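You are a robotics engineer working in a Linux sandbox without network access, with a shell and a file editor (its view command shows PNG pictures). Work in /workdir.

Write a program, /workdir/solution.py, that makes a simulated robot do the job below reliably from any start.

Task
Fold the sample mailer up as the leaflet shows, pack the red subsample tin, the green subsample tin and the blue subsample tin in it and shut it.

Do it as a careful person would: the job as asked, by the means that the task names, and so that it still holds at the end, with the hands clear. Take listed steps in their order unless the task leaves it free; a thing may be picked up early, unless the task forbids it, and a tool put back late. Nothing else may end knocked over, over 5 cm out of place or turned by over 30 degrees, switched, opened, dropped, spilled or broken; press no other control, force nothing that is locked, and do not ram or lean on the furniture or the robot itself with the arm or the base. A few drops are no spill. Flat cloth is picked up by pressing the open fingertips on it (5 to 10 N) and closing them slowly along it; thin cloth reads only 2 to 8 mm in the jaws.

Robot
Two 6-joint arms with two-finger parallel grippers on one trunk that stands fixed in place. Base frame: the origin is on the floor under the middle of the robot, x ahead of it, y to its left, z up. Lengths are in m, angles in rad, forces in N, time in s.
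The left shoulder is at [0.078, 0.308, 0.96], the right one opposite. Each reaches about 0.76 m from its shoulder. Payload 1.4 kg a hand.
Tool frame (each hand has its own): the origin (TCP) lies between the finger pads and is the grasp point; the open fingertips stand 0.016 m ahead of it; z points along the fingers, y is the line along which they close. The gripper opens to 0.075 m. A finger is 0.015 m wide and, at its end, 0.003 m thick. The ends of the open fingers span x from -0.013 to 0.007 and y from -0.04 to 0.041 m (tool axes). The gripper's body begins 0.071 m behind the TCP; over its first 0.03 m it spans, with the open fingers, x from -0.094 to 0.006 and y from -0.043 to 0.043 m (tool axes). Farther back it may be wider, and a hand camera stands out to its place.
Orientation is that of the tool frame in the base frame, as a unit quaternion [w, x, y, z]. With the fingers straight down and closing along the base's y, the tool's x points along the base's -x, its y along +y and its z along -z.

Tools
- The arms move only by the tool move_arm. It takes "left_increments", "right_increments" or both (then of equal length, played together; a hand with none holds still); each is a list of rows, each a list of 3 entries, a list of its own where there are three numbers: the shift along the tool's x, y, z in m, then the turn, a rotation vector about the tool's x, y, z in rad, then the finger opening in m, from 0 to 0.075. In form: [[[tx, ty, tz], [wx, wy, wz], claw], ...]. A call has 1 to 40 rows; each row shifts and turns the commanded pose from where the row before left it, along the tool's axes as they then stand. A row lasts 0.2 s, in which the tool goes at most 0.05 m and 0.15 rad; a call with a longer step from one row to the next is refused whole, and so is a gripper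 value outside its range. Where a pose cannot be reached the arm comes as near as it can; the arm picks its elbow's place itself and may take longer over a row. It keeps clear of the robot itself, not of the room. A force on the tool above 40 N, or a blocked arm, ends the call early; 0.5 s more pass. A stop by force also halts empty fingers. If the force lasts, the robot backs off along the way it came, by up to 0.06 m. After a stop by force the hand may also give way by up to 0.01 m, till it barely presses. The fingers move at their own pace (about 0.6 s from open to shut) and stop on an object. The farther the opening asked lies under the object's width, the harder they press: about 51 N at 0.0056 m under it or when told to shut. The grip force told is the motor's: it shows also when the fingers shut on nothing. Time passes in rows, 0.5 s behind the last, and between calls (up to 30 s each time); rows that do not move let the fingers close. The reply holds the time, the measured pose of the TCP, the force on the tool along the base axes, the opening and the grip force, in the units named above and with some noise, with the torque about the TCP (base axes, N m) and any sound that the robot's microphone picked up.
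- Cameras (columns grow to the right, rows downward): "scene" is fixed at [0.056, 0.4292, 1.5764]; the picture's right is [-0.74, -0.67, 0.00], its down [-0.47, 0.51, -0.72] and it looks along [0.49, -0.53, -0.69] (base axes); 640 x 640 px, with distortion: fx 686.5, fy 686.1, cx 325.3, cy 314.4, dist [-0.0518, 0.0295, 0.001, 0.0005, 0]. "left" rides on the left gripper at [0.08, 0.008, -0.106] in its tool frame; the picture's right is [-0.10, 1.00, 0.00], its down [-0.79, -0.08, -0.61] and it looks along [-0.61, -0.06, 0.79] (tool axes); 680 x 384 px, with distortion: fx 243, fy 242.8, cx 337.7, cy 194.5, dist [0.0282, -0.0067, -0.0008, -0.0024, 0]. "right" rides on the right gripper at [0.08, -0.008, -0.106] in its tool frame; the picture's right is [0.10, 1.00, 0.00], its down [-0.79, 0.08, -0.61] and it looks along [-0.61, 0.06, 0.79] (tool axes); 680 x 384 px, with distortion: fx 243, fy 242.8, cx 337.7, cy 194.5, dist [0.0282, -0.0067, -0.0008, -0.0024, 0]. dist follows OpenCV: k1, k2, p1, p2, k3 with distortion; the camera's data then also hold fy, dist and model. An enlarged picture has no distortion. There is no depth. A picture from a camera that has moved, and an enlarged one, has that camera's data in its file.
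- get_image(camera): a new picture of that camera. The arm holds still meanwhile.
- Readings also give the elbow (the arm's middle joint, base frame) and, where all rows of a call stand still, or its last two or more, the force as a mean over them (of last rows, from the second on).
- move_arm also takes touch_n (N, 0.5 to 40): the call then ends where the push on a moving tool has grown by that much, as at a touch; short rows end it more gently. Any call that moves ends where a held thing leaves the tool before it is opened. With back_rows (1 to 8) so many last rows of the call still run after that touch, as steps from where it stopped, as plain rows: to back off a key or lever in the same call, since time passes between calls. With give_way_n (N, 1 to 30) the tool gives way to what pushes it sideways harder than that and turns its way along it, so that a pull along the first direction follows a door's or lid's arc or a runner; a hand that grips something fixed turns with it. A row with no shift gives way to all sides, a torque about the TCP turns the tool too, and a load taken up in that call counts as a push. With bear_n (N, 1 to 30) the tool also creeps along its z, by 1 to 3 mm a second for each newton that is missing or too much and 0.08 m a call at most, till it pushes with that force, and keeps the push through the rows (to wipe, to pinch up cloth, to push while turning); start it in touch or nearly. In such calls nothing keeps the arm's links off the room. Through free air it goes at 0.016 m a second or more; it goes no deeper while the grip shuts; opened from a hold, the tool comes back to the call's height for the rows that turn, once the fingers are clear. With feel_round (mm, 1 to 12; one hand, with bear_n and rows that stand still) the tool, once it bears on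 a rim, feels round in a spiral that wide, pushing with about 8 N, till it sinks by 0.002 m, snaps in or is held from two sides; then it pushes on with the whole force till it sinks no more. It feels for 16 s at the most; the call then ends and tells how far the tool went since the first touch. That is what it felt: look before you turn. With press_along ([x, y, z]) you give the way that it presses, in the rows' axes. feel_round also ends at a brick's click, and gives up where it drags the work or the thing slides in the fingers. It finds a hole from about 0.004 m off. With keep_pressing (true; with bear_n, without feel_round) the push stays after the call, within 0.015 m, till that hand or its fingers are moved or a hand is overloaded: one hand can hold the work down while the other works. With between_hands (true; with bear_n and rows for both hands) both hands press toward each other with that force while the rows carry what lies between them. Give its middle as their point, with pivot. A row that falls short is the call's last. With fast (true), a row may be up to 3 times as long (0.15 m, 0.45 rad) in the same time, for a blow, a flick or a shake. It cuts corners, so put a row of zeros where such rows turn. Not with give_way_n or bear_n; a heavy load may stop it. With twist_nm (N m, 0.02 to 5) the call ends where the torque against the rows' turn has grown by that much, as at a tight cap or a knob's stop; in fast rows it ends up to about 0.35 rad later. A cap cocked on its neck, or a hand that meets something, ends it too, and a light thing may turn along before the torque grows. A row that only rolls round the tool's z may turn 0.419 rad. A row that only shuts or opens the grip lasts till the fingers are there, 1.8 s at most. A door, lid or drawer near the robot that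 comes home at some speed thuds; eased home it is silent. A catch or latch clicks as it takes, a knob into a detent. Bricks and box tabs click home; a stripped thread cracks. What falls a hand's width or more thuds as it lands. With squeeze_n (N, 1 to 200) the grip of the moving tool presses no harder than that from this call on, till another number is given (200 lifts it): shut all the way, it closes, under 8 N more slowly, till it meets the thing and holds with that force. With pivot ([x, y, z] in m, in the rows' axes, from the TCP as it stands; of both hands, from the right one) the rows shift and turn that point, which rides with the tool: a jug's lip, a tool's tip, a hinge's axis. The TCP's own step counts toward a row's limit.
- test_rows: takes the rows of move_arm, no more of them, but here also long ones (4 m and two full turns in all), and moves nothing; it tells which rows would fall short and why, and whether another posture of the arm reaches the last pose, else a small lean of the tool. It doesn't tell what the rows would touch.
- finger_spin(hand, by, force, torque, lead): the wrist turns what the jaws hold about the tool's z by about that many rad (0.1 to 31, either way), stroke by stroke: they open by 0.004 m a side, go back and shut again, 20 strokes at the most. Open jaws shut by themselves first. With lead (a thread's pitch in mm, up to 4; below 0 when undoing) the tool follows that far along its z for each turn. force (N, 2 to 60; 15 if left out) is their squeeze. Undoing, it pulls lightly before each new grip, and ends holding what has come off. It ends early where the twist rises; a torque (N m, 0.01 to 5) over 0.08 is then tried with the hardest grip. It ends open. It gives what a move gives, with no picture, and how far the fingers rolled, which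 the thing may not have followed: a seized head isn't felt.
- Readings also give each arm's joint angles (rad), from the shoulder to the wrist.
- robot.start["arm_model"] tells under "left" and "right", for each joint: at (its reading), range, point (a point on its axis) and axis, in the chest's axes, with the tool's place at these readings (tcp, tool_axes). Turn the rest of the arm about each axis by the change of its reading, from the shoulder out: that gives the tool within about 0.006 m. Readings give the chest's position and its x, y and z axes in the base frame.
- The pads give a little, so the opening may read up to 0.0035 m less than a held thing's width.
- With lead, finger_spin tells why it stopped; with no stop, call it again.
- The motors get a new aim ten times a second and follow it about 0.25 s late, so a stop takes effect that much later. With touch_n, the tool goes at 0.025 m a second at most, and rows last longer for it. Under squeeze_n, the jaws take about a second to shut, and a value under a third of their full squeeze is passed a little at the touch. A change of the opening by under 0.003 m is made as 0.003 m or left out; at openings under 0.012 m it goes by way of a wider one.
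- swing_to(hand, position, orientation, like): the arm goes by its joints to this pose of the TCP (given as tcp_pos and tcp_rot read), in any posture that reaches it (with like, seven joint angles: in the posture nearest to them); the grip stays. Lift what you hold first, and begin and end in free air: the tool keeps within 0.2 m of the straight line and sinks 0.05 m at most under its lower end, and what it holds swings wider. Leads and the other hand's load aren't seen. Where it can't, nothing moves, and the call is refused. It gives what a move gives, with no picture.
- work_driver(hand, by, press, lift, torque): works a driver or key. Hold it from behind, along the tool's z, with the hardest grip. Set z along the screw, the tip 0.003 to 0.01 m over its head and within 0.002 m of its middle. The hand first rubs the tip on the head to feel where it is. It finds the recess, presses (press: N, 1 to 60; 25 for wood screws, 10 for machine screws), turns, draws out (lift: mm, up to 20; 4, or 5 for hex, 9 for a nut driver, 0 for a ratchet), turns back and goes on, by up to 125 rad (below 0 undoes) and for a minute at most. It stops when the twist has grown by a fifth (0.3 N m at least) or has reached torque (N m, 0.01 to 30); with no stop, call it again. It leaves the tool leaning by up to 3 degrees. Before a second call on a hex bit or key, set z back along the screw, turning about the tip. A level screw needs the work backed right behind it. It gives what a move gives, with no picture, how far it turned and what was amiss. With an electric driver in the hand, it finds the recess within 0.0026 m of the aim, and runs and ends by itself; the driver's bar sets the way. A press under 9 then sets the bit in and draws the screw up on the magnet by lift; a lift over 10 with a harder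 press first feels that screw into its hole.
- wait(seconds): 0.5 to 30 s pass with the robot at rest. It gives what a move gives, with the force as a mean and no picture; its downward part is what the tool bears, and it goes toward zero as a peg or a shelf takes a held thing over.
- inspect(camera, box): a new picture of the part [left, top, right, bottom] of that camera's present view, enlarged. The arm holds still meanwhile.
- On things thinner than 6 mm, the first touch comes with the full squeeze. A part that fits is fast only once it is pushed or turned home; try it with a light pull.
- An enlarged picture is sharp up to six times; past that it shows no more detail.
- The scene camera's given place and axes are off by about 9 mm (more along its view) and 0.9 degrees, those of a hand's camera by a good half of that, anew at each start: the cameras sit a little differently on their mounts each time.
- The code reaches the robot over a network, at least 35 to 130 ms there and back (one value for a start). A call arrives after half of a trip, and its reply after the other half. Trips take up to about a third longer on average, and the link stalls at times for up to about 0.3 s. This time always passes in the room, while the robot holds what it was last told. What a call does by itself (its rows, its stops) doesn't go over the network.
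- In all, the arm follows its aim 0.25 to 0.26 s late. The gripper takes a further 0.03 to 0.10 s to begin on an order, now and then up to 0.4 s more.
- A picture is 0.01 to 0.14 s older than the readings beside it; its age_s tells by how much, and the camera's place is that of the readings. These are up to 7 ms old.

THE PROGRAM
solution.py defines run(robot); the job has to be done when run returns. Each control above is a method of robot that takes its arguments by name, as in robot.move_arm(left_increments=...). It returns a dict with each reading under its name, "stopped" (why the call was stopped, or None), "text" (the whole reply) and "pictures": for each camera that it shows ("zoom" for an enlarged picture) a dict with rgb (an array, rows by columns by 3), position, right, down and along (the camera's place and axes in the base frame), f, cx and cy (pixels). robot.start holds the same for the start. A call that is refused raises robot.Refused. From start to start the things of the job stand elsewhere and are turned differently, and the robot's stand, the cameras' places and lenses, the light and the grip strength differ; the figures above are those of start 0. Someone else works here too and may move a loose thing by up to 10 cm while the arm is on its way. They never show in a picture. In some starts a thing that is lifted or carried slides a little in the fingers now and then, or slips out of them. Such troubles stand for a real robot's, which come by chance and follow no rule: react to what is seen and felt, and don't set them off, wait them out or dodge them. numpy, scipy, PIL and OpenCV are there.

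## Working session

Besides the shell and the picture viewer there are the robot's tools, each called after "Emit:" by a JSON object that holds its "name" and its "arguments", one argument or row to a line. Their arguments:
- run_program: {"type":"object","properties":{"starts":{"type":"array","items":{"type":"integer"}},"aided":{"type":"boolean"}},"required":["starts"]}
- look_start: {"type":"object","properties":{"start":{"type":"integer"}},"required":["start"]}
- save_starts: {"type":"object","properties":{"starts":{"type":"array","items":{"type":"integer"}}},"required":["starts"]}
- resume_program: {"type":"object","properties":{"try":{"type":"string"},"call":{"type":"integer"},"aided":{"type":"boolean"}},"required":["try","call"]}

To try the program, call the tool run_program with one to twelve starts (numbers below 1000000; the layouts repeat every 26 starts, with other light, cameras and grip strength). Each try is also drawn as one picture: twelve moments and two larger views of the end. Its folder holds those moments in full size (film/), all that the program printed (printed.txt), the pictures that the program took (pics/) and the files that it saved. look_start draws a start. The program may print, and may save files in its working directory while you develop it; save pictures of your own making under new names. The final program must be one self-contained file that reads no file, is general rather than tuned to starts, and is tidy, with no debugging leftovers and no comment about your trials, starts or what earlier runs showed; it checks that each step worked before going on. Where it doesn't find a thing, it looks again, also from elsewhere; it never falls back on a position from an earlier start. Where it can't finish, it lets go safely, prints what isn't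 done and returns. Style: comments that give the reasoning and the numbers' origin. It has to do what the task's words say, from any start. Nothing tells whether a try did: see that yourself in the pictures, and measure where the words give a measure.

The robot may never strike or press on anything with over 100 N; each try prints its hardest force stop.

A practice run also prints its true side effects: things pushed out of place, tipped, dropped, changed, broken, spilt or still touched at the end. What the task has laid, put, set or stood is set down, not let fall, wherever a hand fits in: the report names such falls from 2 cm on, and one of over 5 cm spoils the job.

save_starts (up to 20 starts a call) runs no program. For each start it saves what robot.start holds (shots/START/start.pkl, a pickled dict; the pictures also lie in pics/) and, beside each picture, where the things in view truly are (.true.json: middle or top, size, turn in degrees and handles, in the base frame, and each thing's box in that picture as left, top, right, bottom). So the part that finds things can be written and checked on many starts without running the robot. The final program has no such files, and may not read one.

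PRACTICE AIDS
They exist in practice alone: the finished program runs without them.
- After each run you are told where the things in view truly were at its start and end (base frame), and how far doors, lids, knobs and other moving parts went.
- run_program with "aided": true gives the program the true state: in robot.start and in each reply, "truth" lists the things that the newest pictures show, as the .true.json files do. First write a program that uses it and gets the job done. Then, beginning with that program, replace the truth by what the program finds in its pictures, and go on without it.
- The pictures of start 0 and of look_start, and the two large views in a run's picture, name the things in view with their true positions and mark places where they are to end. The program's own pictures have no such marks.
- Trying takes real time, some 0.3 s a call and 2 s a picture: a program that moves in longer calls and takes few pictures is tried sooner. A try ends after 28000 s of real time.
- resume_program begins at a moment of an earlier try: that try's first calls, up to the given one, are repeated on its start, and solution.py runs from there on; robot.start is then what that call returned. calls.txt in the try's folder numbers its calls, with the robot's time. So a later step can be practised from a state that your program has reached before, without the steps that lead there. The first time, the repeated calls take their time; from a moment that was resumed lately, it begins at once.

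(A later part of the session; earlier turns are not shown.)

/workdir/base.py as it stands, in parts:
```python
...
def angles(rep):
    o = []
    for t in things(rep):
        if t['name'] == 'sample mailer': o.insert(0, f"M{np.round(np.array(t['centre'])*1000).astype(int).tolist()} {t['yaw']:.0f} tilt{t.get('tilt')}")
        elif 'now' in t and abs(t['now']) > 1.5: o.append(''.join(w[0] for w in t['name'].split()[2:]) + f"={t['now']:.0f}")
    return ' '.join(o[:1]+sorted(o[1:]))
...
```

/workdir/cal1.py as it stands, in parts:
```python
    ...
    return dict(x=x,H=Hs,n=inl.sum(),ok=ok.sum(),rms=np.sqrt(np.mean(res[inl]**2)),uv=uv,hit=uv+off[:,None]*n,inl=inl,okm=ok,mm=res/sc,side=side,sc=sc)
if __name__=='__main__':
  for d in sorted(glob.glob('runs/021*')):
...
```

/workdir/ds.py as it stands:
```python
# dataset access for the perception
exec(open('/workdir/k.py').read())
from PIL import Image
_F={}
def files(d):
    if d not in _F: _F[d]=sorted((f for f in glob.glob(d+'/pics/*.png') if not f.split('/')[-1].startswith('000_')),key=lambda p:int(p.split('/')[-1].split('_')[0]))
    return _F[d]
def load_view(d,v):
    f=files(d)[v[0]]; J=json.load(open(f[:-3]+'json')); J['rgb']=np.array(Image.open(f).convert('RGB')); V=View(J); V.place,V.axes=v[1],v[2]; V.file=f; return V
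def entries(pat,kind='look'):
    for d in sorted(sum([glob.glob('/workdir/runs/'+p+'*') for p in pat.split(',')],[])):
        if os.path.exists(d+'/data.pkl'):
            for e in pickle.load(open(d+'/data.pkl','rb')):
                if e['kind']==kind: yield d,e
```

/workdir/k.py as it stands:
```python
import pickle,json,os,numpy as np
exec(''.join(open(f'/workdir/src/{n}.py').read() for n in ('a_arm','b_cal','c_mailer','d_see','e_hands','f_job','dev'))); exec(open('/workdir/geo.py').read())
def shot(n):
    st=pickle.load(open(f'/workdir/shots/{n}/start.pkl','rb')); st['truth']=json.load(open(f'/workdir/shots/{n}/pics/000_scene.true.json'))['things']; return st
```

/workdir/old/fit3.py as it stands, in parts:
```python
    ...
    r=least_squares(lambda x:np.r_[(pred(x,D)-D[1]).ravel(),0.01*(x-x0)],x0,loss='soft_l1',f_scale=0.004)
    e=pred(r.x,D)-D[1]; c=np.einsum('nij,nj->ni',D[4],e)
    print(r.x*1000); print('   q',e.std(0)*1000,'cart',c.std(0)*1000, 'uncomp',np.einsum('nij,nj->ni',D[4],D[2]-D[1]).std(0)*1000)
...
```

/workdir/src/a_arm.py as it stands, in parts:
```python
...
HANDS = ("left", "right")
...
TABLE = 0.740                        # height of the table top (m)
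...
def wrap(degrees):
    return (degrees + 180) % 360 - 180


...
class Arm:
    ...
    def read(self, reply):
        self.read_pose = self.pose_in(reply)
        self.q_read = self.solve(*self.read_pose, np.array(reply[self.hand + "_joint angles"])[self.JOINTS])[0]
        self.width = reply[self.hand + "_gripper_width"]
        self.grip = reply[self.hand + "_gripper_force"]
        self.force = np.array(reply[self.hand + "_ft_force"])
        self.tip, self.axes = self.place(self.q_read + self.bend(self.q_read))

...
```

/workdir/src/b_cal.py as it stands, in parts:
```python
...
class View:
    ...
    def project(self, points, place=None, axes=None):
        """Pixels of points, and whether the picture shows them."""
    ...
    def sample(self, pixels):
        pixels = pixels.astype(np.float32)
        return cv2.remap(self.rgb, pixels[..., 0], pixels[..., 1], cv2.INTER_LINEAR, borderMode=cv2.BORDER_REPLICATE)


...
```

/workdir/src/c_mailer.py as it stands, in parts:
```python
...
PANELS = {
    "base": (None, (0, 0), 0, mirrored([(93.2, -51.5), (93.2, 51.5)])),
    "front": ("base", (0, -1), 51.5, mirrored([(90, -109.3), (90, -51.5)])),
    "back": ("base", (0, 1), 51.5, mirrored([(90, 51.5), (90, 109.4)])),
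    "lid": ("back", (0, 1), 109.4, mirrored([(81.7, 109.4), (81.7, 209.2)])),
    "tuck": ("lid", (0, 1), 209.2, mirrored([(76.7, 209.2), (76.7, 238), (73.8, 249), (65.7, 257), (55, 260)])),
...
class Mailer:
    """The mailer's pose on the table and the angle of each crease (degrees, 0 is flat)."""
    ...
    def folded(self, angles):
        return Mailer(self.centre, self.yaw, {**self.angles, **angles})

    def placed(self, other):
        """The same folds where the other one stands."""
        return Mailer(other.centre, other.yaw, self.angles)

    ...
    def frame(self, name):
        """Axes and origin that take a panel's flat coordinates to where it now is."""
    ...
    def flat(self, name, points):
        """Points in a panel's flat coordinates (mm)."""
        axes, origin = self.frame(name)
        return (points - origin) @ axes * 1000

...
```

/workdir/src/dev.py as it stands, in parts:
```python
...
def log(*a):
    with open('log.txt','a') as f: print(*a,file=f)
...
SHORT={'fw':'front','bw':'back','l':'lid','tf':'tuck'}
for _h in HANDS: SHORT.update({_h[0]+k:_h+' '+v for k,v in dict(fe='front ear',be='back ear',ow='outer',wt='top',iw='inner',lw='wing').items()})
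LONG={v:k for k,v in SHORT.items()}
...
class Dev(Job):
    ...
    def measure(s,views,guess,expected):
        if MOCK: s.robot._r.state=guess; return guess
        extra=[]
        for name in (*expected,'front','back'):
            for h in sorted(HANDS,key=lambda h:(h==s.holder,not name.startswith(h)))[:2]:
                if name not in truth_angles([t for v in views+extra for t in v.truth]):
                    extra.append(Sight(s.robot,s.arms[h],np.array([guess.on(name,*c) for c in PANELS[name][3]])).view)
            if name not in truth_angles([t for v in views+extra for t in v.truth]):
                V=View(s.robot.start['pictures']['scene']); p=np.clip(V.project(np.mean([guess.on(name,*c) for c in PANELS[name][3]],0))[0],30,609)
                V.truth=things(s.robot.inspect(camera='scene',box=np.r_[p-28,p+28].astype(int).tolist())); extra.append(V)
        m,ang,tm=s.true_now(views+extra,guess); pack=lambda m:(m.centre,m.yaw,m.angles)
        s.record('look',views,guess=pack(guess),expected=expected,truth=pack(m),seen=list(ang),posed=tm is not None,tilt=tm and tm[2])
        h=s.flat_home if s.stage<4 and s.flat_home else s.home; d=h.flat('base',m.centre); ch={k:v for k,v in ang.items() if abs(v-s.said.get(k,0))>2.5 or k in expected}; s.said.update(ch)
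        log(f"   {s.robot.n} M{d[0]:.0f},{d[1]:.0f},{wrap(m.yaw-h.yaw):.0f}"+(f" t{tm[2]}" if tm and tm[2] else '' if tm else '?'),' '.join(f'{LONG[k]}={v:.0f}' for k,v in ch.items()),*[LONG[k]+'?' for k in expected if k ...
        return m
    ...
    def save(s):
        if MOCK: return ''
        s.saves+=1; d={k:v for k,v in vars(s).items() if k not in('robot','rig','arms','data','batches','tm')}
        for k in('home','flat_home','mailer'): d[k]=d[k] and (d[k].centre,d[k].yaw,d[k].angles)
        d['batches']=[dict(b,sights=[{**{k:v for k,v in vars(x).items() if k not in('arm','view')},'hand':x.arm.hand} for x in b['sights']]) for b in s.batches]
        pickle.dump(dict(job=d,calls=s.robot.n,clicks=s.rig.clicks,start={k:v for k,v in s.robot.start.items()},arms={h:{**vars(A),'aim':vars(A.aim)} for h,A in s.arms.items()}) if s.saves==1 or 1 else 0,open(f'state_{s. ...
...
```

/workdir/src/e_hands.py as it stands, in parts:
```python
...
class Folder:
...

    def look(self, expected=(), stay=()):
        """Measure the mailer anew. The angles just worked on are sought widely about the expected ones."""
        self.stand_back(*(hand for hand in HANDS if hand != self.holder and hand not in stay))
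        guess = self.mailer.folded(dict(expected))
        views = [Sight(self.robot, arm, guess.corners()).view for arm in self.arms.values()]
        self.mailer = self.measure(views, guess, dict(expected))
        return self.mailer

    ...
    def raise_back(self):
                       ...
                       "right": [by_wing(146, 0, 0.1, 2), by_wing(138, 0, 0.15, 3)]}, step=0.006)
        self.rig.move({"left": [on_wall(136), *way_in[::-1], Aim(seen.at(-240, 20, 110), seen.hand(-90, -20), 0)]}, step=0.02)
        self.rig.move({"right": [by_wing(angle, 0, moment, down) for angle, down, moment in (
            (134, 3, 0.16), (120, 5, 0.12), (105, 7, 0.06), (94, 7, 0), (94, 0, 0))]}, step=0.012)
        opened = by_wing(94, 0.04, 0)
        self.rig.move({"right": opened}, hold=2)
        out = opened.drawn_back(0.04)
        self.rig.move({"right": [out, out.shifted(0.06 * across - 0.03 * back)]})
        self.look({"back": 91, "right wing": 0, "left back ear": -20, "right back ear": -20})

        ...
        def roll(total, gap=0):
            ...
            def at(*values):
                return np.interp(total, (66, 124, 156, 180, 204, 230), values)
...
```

View /workdir/v/m.png

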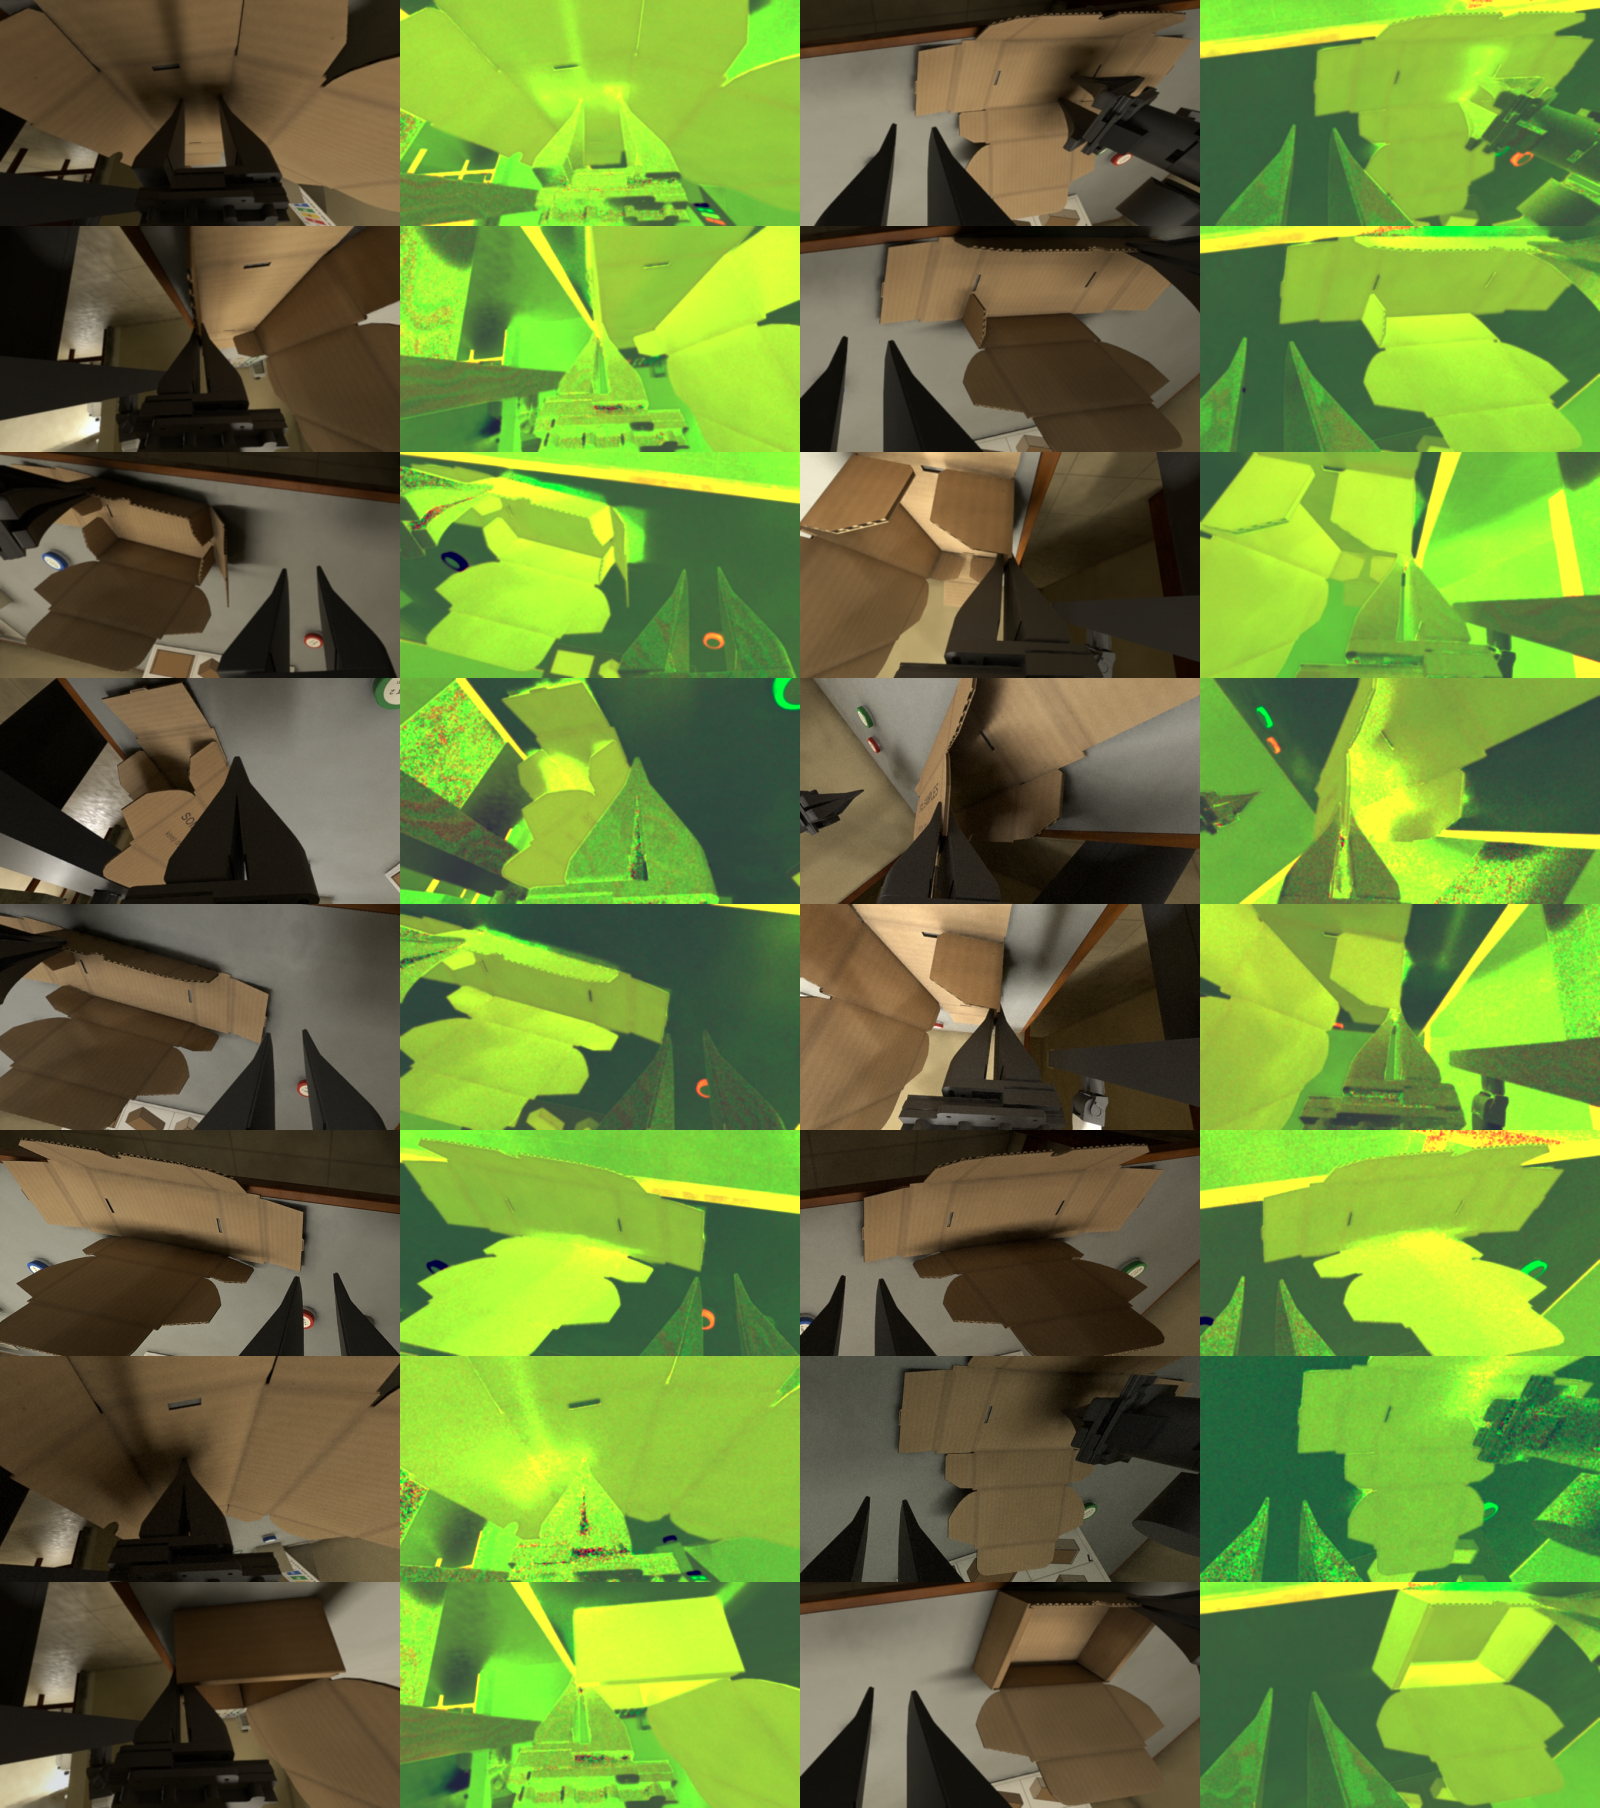

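```bash
cd /workdir && cat > src/d_see.py <<'E'


# ---------------------------------------------------------------- seeing the folds

def outline_samples(spacing=8.0):
    """Points along both faces' edges of all panels: panel, place (mm), direction, and whether on its crease."""
    rows = []
    for number, (name, (parent, way, crease, outline)) in enumerate(PANELS.items()):
        children = [(way, crease) for mother, way, crease, _ in PANELS.values() if mother == name]
        for a, b in zip(np.array(outline), np.roll(outline, -1, 0)):
            count, middle = max(1, round(np.linalg.norm(b - a) / spacing)), (a + b) / 2
            if not any(abs(middle @ way - crease) < 0.5 for way, crease in children):
                creased = parent is not None and abs(middle @ way - crease) < 0.5
                rows += [(number, [*(a + (b - a) * (k + 0.5) / count), face], [*(b - a) / count, 0], creased)
                         for k in range(count) for face in (1.4, -1.4)]
    return [np.array(column) for column in zip(*rows)]


EDGE_PANEL, EDGE_PLACE, EDGE_ALONG, EDGE_CREASED = outline_samples()
# Every outline is given eight corners, by splitting its last side, so that all are worked on at once.
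OUTLINES = np.array([[(*corner, 0) for corner in [*outline, *np.linspace(outline[-1], outline[0], 10 - len(outline))[1:-1]]]
                     for *_, outline in PANELS.values()]) / 1000


class Shape:
    """The mailer's panels and edges in the base frame."""

    def __init__(self, mailer):
        axes, origins = (np.array(column) for column in zip(*map(mailer.frame, PANELS)))
        self.corners = OUTLINES @ axes.transpose(0, 2, 1) + origins[:, None]
        self.normals = axes[:, :, 2]
        self.points = np.einsum("nij,nj->ni", axes[EDGE_PANEL], EDGE_PLACE / 1000) + origins[EDGE_PANEL]
        self.along = np.einsum("nij,nj->ni", axes[EDGE_PANEL], EDGE_ALONG / 1000)
        # A crease shows as an edge only once it is bent, and less surely than a cut.
        bent = np.abs([mailer.angles[name] for name in PANELS])[EDGE_PANEL]
        self.weights = np.where(EDGE_CREASED, np.clip((bent - 15) / 30, 0, 0.7), 1)

    def across(self, eye, rays):
        """Per panel, which rays from the eye pass through it; and how far each panel's plane is from the eye."""
        corners = self.corners - eye
        heights = (corners[:, 0] * self.normals).sum(1)
        sides = np.cross(corners, np.roll(corners, -1, 1)) * np.sign(heights)[:, None, None]
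        return (sides.transpose(1, 0, 2).astype(np.float32) @ rays.T.astype(np.float32)).min(0) > 0, heights


def hand_hulls(arm, own):
    """Convex point sets that hold a hand's fingers and body, and for the other hand its wrist and camera."""
    def box(*spans):
        return np.array(list(itertools.product(*spans))) / 1000

    half = arm.width * 500
    parts = [np.concatenate([box((8, wide), (side * (half - 2), side * (half + thick)), (back,)) for back, wide, thick in pair])
             for side in (1, -1) for pair in (((3, -8, 4), (-40, -42, 15)), ((-40, -42, 15), (-62, -96, 29)))]
    parts.append(box((12, -96), (-50, 50), (-68, -110)))
    if not own:
        parts += [box((-38, 38), (-38, 38), (-100, -280)), box((0, 108), (-24, 24), (-112, -155))]
    return [arm.tip + part @ arm.axes.T for part in parts]


def tints(rgb):
    """Redness and yellowness: log ratios of the channels, which shade leaves nearly alone."""
    return -np.diff(np.log(rgb + 2), axis=-1)


class Evidence:
    """What an enlarged picture says of where there is card and where edges run."""

    def __init__(self, view, grey, hulls):
        self.view = view
        self.free = np.ones(view.rgb.shape[:2], np.uint8)
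        for hull in hulls:
            cv2.fillConvexPoly(self.free, cv2.convexHull(view.project(hull)[0].astype(np.int32)), 0)
        smooth = cv2.GaussianBlur(view.rgb, (0, 0), 1.6)
        red, bright = tints(smooth)[..., 0] - grey[0], smooth[..., 1]
        # Card is 0.17 to 0.4 redder than the table; floor and walls 0.1, the table's rim 0.6.
        card = np.clip(np.minimum(red - 0.125, 0.55 - red) / 0.05, -1, 1) * np.clip((bright - 12) / 25, 0, 1) * self.free
        row, column = np.mgrid[3:card.shape[0]:7, 3:card.shape[1]:7].reshape(2, -1)
        pic, known = view.picture, card[row, column] != 0
        self.rays = (np.c_[(column - pic["cx"]) / pic["f"], (row - pic["cy"]) / pic["f"], np.ones(len(row))] @ view.axes.T)[known]
        self.card = card[row, column][known]
        # Slopes of brightness and of redness, as shares of the steepest slope nearby.
        slopes = np.dstack([cv2.Sobel(image, cv2.CV_32F, *order, scale=1 / 8) for image in (
            np.log(cv2.GaussianBlur(view.rgb.mean(2), (0, 0), 0.8) + 10), 2 * red.astype(np.float32) * bright / (bright + 25))
            for order in ((1, 0), (0, 1))])
        steep = np.linalg.norm(slopes, axis=2)
        self.slopes = slopes / (cv2.dilate(steep, np.ones((7, 7))) + 0.012 + 2 * np.median(steep))[..., None]

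    def edges(self, shape, reach):
        """The edge points that the picture shows, their weights, and how well each lies on an edge within reach pixels."""
        eye = self.view.place
        pixels, shown = self.view.project(shape.points)
        index = np.flatnonzero(shown & (shape.weights > 0))
        index = index[self.free[tuple(pixels[index, ::-1].astype(int).T)] > 0]
        rays = shape.points[index] - eye
        through, heights = shape.across(eye, rays)
        index = index[~(through & ((shape.normals @ rays.T - heights[:, None]) * np.sign(heights)[:, None] > 0.0005)).any(0)]
        if not len(index):
            return index, np.zeros(0), np.zeros(0)
        along = self.view.project(shape.points[index] + 0.1 * shape.along[index])[0] - pixels[index]
        length = np.linalg.norm(along, axis=1) + 1e-9
        normal = along[:, ::-1] * [1, -1] / length[:, None]
        offsets = np.linspace(-1, 1, 5)
        where = (pixels[index] + reach * offsets[:, None, None] * normal).astype(np.float32)
        slopes = cv2.remap(self.slopes, where[..., 0], where[..., 1], cv2.INTER_LINEAR)
        found = np.hypot((slopes[..., :2] * normal).sum(2), (slopes[..., 2:] * normal).sum(2))
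        return index, shape.weights[index] * np.minimum(length, 1), (found * (1 - 0.3 * offsets[:, None] ** 2)).max(0)

    def score(self, shape, reach):
        index, weights, found = self.edges(shape, reach)
        return 0.15 * self.card @ shape.across(self.view.place, self.rays)[0].any(0) + 1.5 * weights @ (found - 0.35)


# Turning a panel while the next one out keeps its bearing.
COUPLES = [("back", "lid"), ("lid", "tuck")] + [(f"{hand} {a}", f"{hand} {b}") for hand in HANDS
                                               for a, b in (("outer", "top"), ("outer", "inner"), ("top", "inner"))]


class Fit:
    """The search for the pose and angles that explain the pictures best."""

    def __init__(self, evidence, guess, expected, fixed):
        self.evidence, self.guess, self.best, self.expected = evidence, guess, guess, expected
        self.names = [name for name in PANELS if name != "base" and name not in fixed]
        self.reach, self.top = None, None

    def score(self, mailer):
        shape = Shape(mailer)
        total = sum(evidence.score(shape, self.reach) for evidence in self.evidence)
        for name in self.names:     # a crease that was left alone has seldom moved by more than a few degrees
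            weight, spread = (1.5, 12) if name in self.expected else (3, 5)
            total -= weight * math.log1p(((mailer.angles[name] - self.guess.angles[name]) / spread) ** 2)
        return total - 3000 * max(0, TABLE - 0.001 - shape.corners[..., 2].min())

    def changed(self, change, size):
        """The best so far, changed in u, v (mm), yaw or creases (degrees)."""
        best, by = self.best, {name: size * share for name, share in change.items()}
        return Mailer(best.at(by.get("u", 0), by.get("v", 0), 0), best.yaw + by.get("yaw", 0),
                      {name: angle + by.get(name, 0) for name, angle in best.angles.items()})

    def consider(self, mailers):
        scores = [self.score(mailer) for mailer in mailers]
        better = max(scores) > self.top
        if better:
            self.top, self.best = max(scores), mailers[int(np.argmax(scores))]
        return better

    def within(self, reach):
        self.reach = reach
        self.top = self.score(self.best)

    def climb(self, changes, sizes):
        for size in sizes:
            moving = changes
            for _ in range(8):
                moving = [change for change in moving if self.consider([self.changed(change, size), self.changed(change, -size)])]
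                if len(changes) < 6 and moving:
                    moving = changes

    def scan(self, change, span, step):
        self.consider([self.changed(change, size) for size in np.arange(-span, span + 1, step)])

    def run(self):
        pose = [{"u": 1}, {"v": 1}, {"yaw": 0.5}]
        folds = [{name: 1} for name in self.names] + [{a: 1, b: -1} for a, b in COUPLES if {a, b} <= set(self.names)]
        worked = [change for change in folds if set(change) <= set(self.expected)]
        self.within(5)
        self.climb(pose, (12, 6))
        for change in worked:
            self.scan(change, 60, 4)
        self.climb(pose, (6, 3))
        self.climb(folds, (4,))
        self.within(3)
        self.climb(pose, (2,))
        for change in folds:
            self.scan(change, *((90, 3) if change in worked else (48, 4)))
        self.climb(pose + folds, (2, 2))
        self.within(1.5)
        self.climb(pose + folds, (1, 1, 0.5))
        return self.best


COLOURS = ("red", "green", "blue")
E
cat > ev.py <<'E'
"""python3 ev.py runs [sel=a:b] [show=call,..] [noise]"""
import sys,time,os
os.environ['OPENBLAS_NUM_THREADS']='1'
exec(open('/workdir/ds.py').read()); cv2.setNumThreads(1)
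opt=dict((a.split('=')+[1])[:2] for a in sys.argv[2:])
class H: pass
GREY={}
def grey_of(d,e,i):
    if (d,i) not in GREY:
        run=d
        for dd,ee in entries(os.path.basename(d),'blank'):
            V=load_view(dd,ee['views'][i]); m=Mailer(*ee['truth']); g=np.array([[x,y,TABLE] for x in np.arange(.42,.62,.01) for y in np.arange(-.45,.4,.01)])
            px,ok=V.project(g); c=V.sample(px[ok][None])[0]; t=tints(c[c[:,1]>np.percentile(c[:,1],50)]); t=t[t[:,0]<np.percentile(t[:,0],20)+0.06]; GREY[d,i]=np.median(t,0)
        if (d,i) not in GREY: GREY[d,i]=grey_of([x for x,_ in entries('1??_'+d.split('_')[-1],'blank')][-1],e,i)
    return GREY[d,i]
def evidence(d,e):
    hs={}
    for h,(tip,ax,w) in e['hands'].items(): hs[h]=H(); hs[h].tip,hs[h].axes,hs[h].width=tip,ax,w
    return [Evidence(load_view(d,v),grey_of(d,e,i),[x for h in HANDS for x in hand_hulls(hs[h],h==HANDS[i])]) for i,v in enumerate(e['views'][:2])]
def fixed_of(e): return [f'{h} {p}' for h in e['latched'] for p in ('outer','top','inner','front ear','back ear')]
def draw(E,m,W=680):
    out=[]
    for x in E:
        im=(255*(x.view.picture['rgb']/255.)**0.7*(0.75+0.25*x.free[...,None])).astype(np.uint8); sh=Shape(m); ix,w,f=x.edges(sh,1.5)
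        for p,ff in zip(x.view.project(sh.points[ix])[0],f): cv2.circle(im,tuple(p.round().astype(int)),1,(0,255,0) if ff>.35 else (255,0,60),-1)
        out.append(cv2.resize(im,(W,W*384//680),interpolation=cv2.INTER_AREA))
    return np.hstack(out)
def one(de):
    d,e=de; t=time.time(); E=evidence(d,e); g=Mailer(*e['guess']); T=Mailer(*e['truth'])
    if 'noise' in opt:
        r=np.random.default_rng(e['call']); g=Mailer(g.at(*r.normal(0,float(opt['noise']),2),0),g.yaw+r.normal(0,float(opt['noise'])/4),{k:v+(r.normal(0,2) if k not in fixed_of(e) else 0) for k,v in g.angles.items()})
    F=Fit(E,g,e['expected'],fixed_of(e)); m=F.run(); p=T.flat('base',m.centre)
    err={k:m.angles[k]-T.angles[k] for k in e['seen'] if k not in fixed_of(e)}; un={k:m.angles[k] for k in F.names if k not in e['seen'] and (k in e['expected'] or abs(m.angles[k]-g.angles[k])>6)}
    ts=F.score(m.placed(T).folded({k:T.angles[k] for k in err}))-F.top
    return dict(run=d[-11:].lstrip('/s'),call=e['call'],pose=np.r_[p[:2],wrap(m.yaw-T.yaw)],err=err,un=un,t=time.time()-t,ts=ts,tilt=e['tilt'],posed=e['posed'],T=T.angles,img=draw(E,m,int(opt.get('w',680))) if 'show' in opt else None)
if __name__=='__main__':
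    D=[(d,e) for d,e in entries(sys.argv[1]) if 'hands' in e and (e['tilt'] or 0)<8]
    if 'show' in opt: D=[x for x in D if x[1]['call'] in eval(opt['show']+',')]
    if 'sel' in opt: D=eval('D['+opt['sel']+']')
    from multiprocessing import Pool
    R=Pool(2).map(one,D,1); lim=float(opt.get('lim',5))
    for r in R:
        bad={k:v for k,v in r['err'].items() if abs(v)>lim}
        if bad or 'show' in opt or 'all' in opt or r['posed'] and (np.abs(r['pose'])>[3,3,1.6]).any():
            print(r['run'],r['call'],np.round(r['pose'],1),f"t{r['tilt']}"*bool(r['tilt']),' '.join(f"{LONG[k]}{r['T'][k]:.0f}{v:+.0f}" for k,v in bad.items()),'|',' '.join(f'{LONG[k]}={v:.0f}' for k,v in r['un'].items()),f"ts{r['ts']:.0f}")
    P=np.array([r['pose'] for r in R if r['posed']]); print(len(R),'pose',P.mean(0).round(1),P.std(0).round(1),'time',round(np.mean([r['t'] for r in R]),1))
    print(' '.join(f"{LONG[k]}{np.median(x):+.1f}±{np.percentile(np.abs(x),90):.0f}" for k in PANELS for x in [[r['err'][k] for r in R if k in r['err']]] if x))
    if 'show' in opt: Image.fromarray(np.vstack([r['img'] for r in R])).save('v/m.png')
E
python3 ev.py 114_start14 show=160,255,366,412
```

```text
Traceback (most recent call last):
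  File "/workdir/ev.py", line 4, in <module>
    exec(open('/workdir/ds.py').read()); cv2.setNumThreads(1)
    ~~~~^^^^^^^^^^^^^^^^^^^^^^^^^^^^^^^
  File "<string>", line 2, in <module>
  File "<string>", line 2, in <module>
  File "<string>", line 773, in <module>
ValueError: setting an array element with a sequence. The requested array has an inhomogeneous shape after 1 dimensions. The detected shape was (17,) + inhomogeneous part.
```

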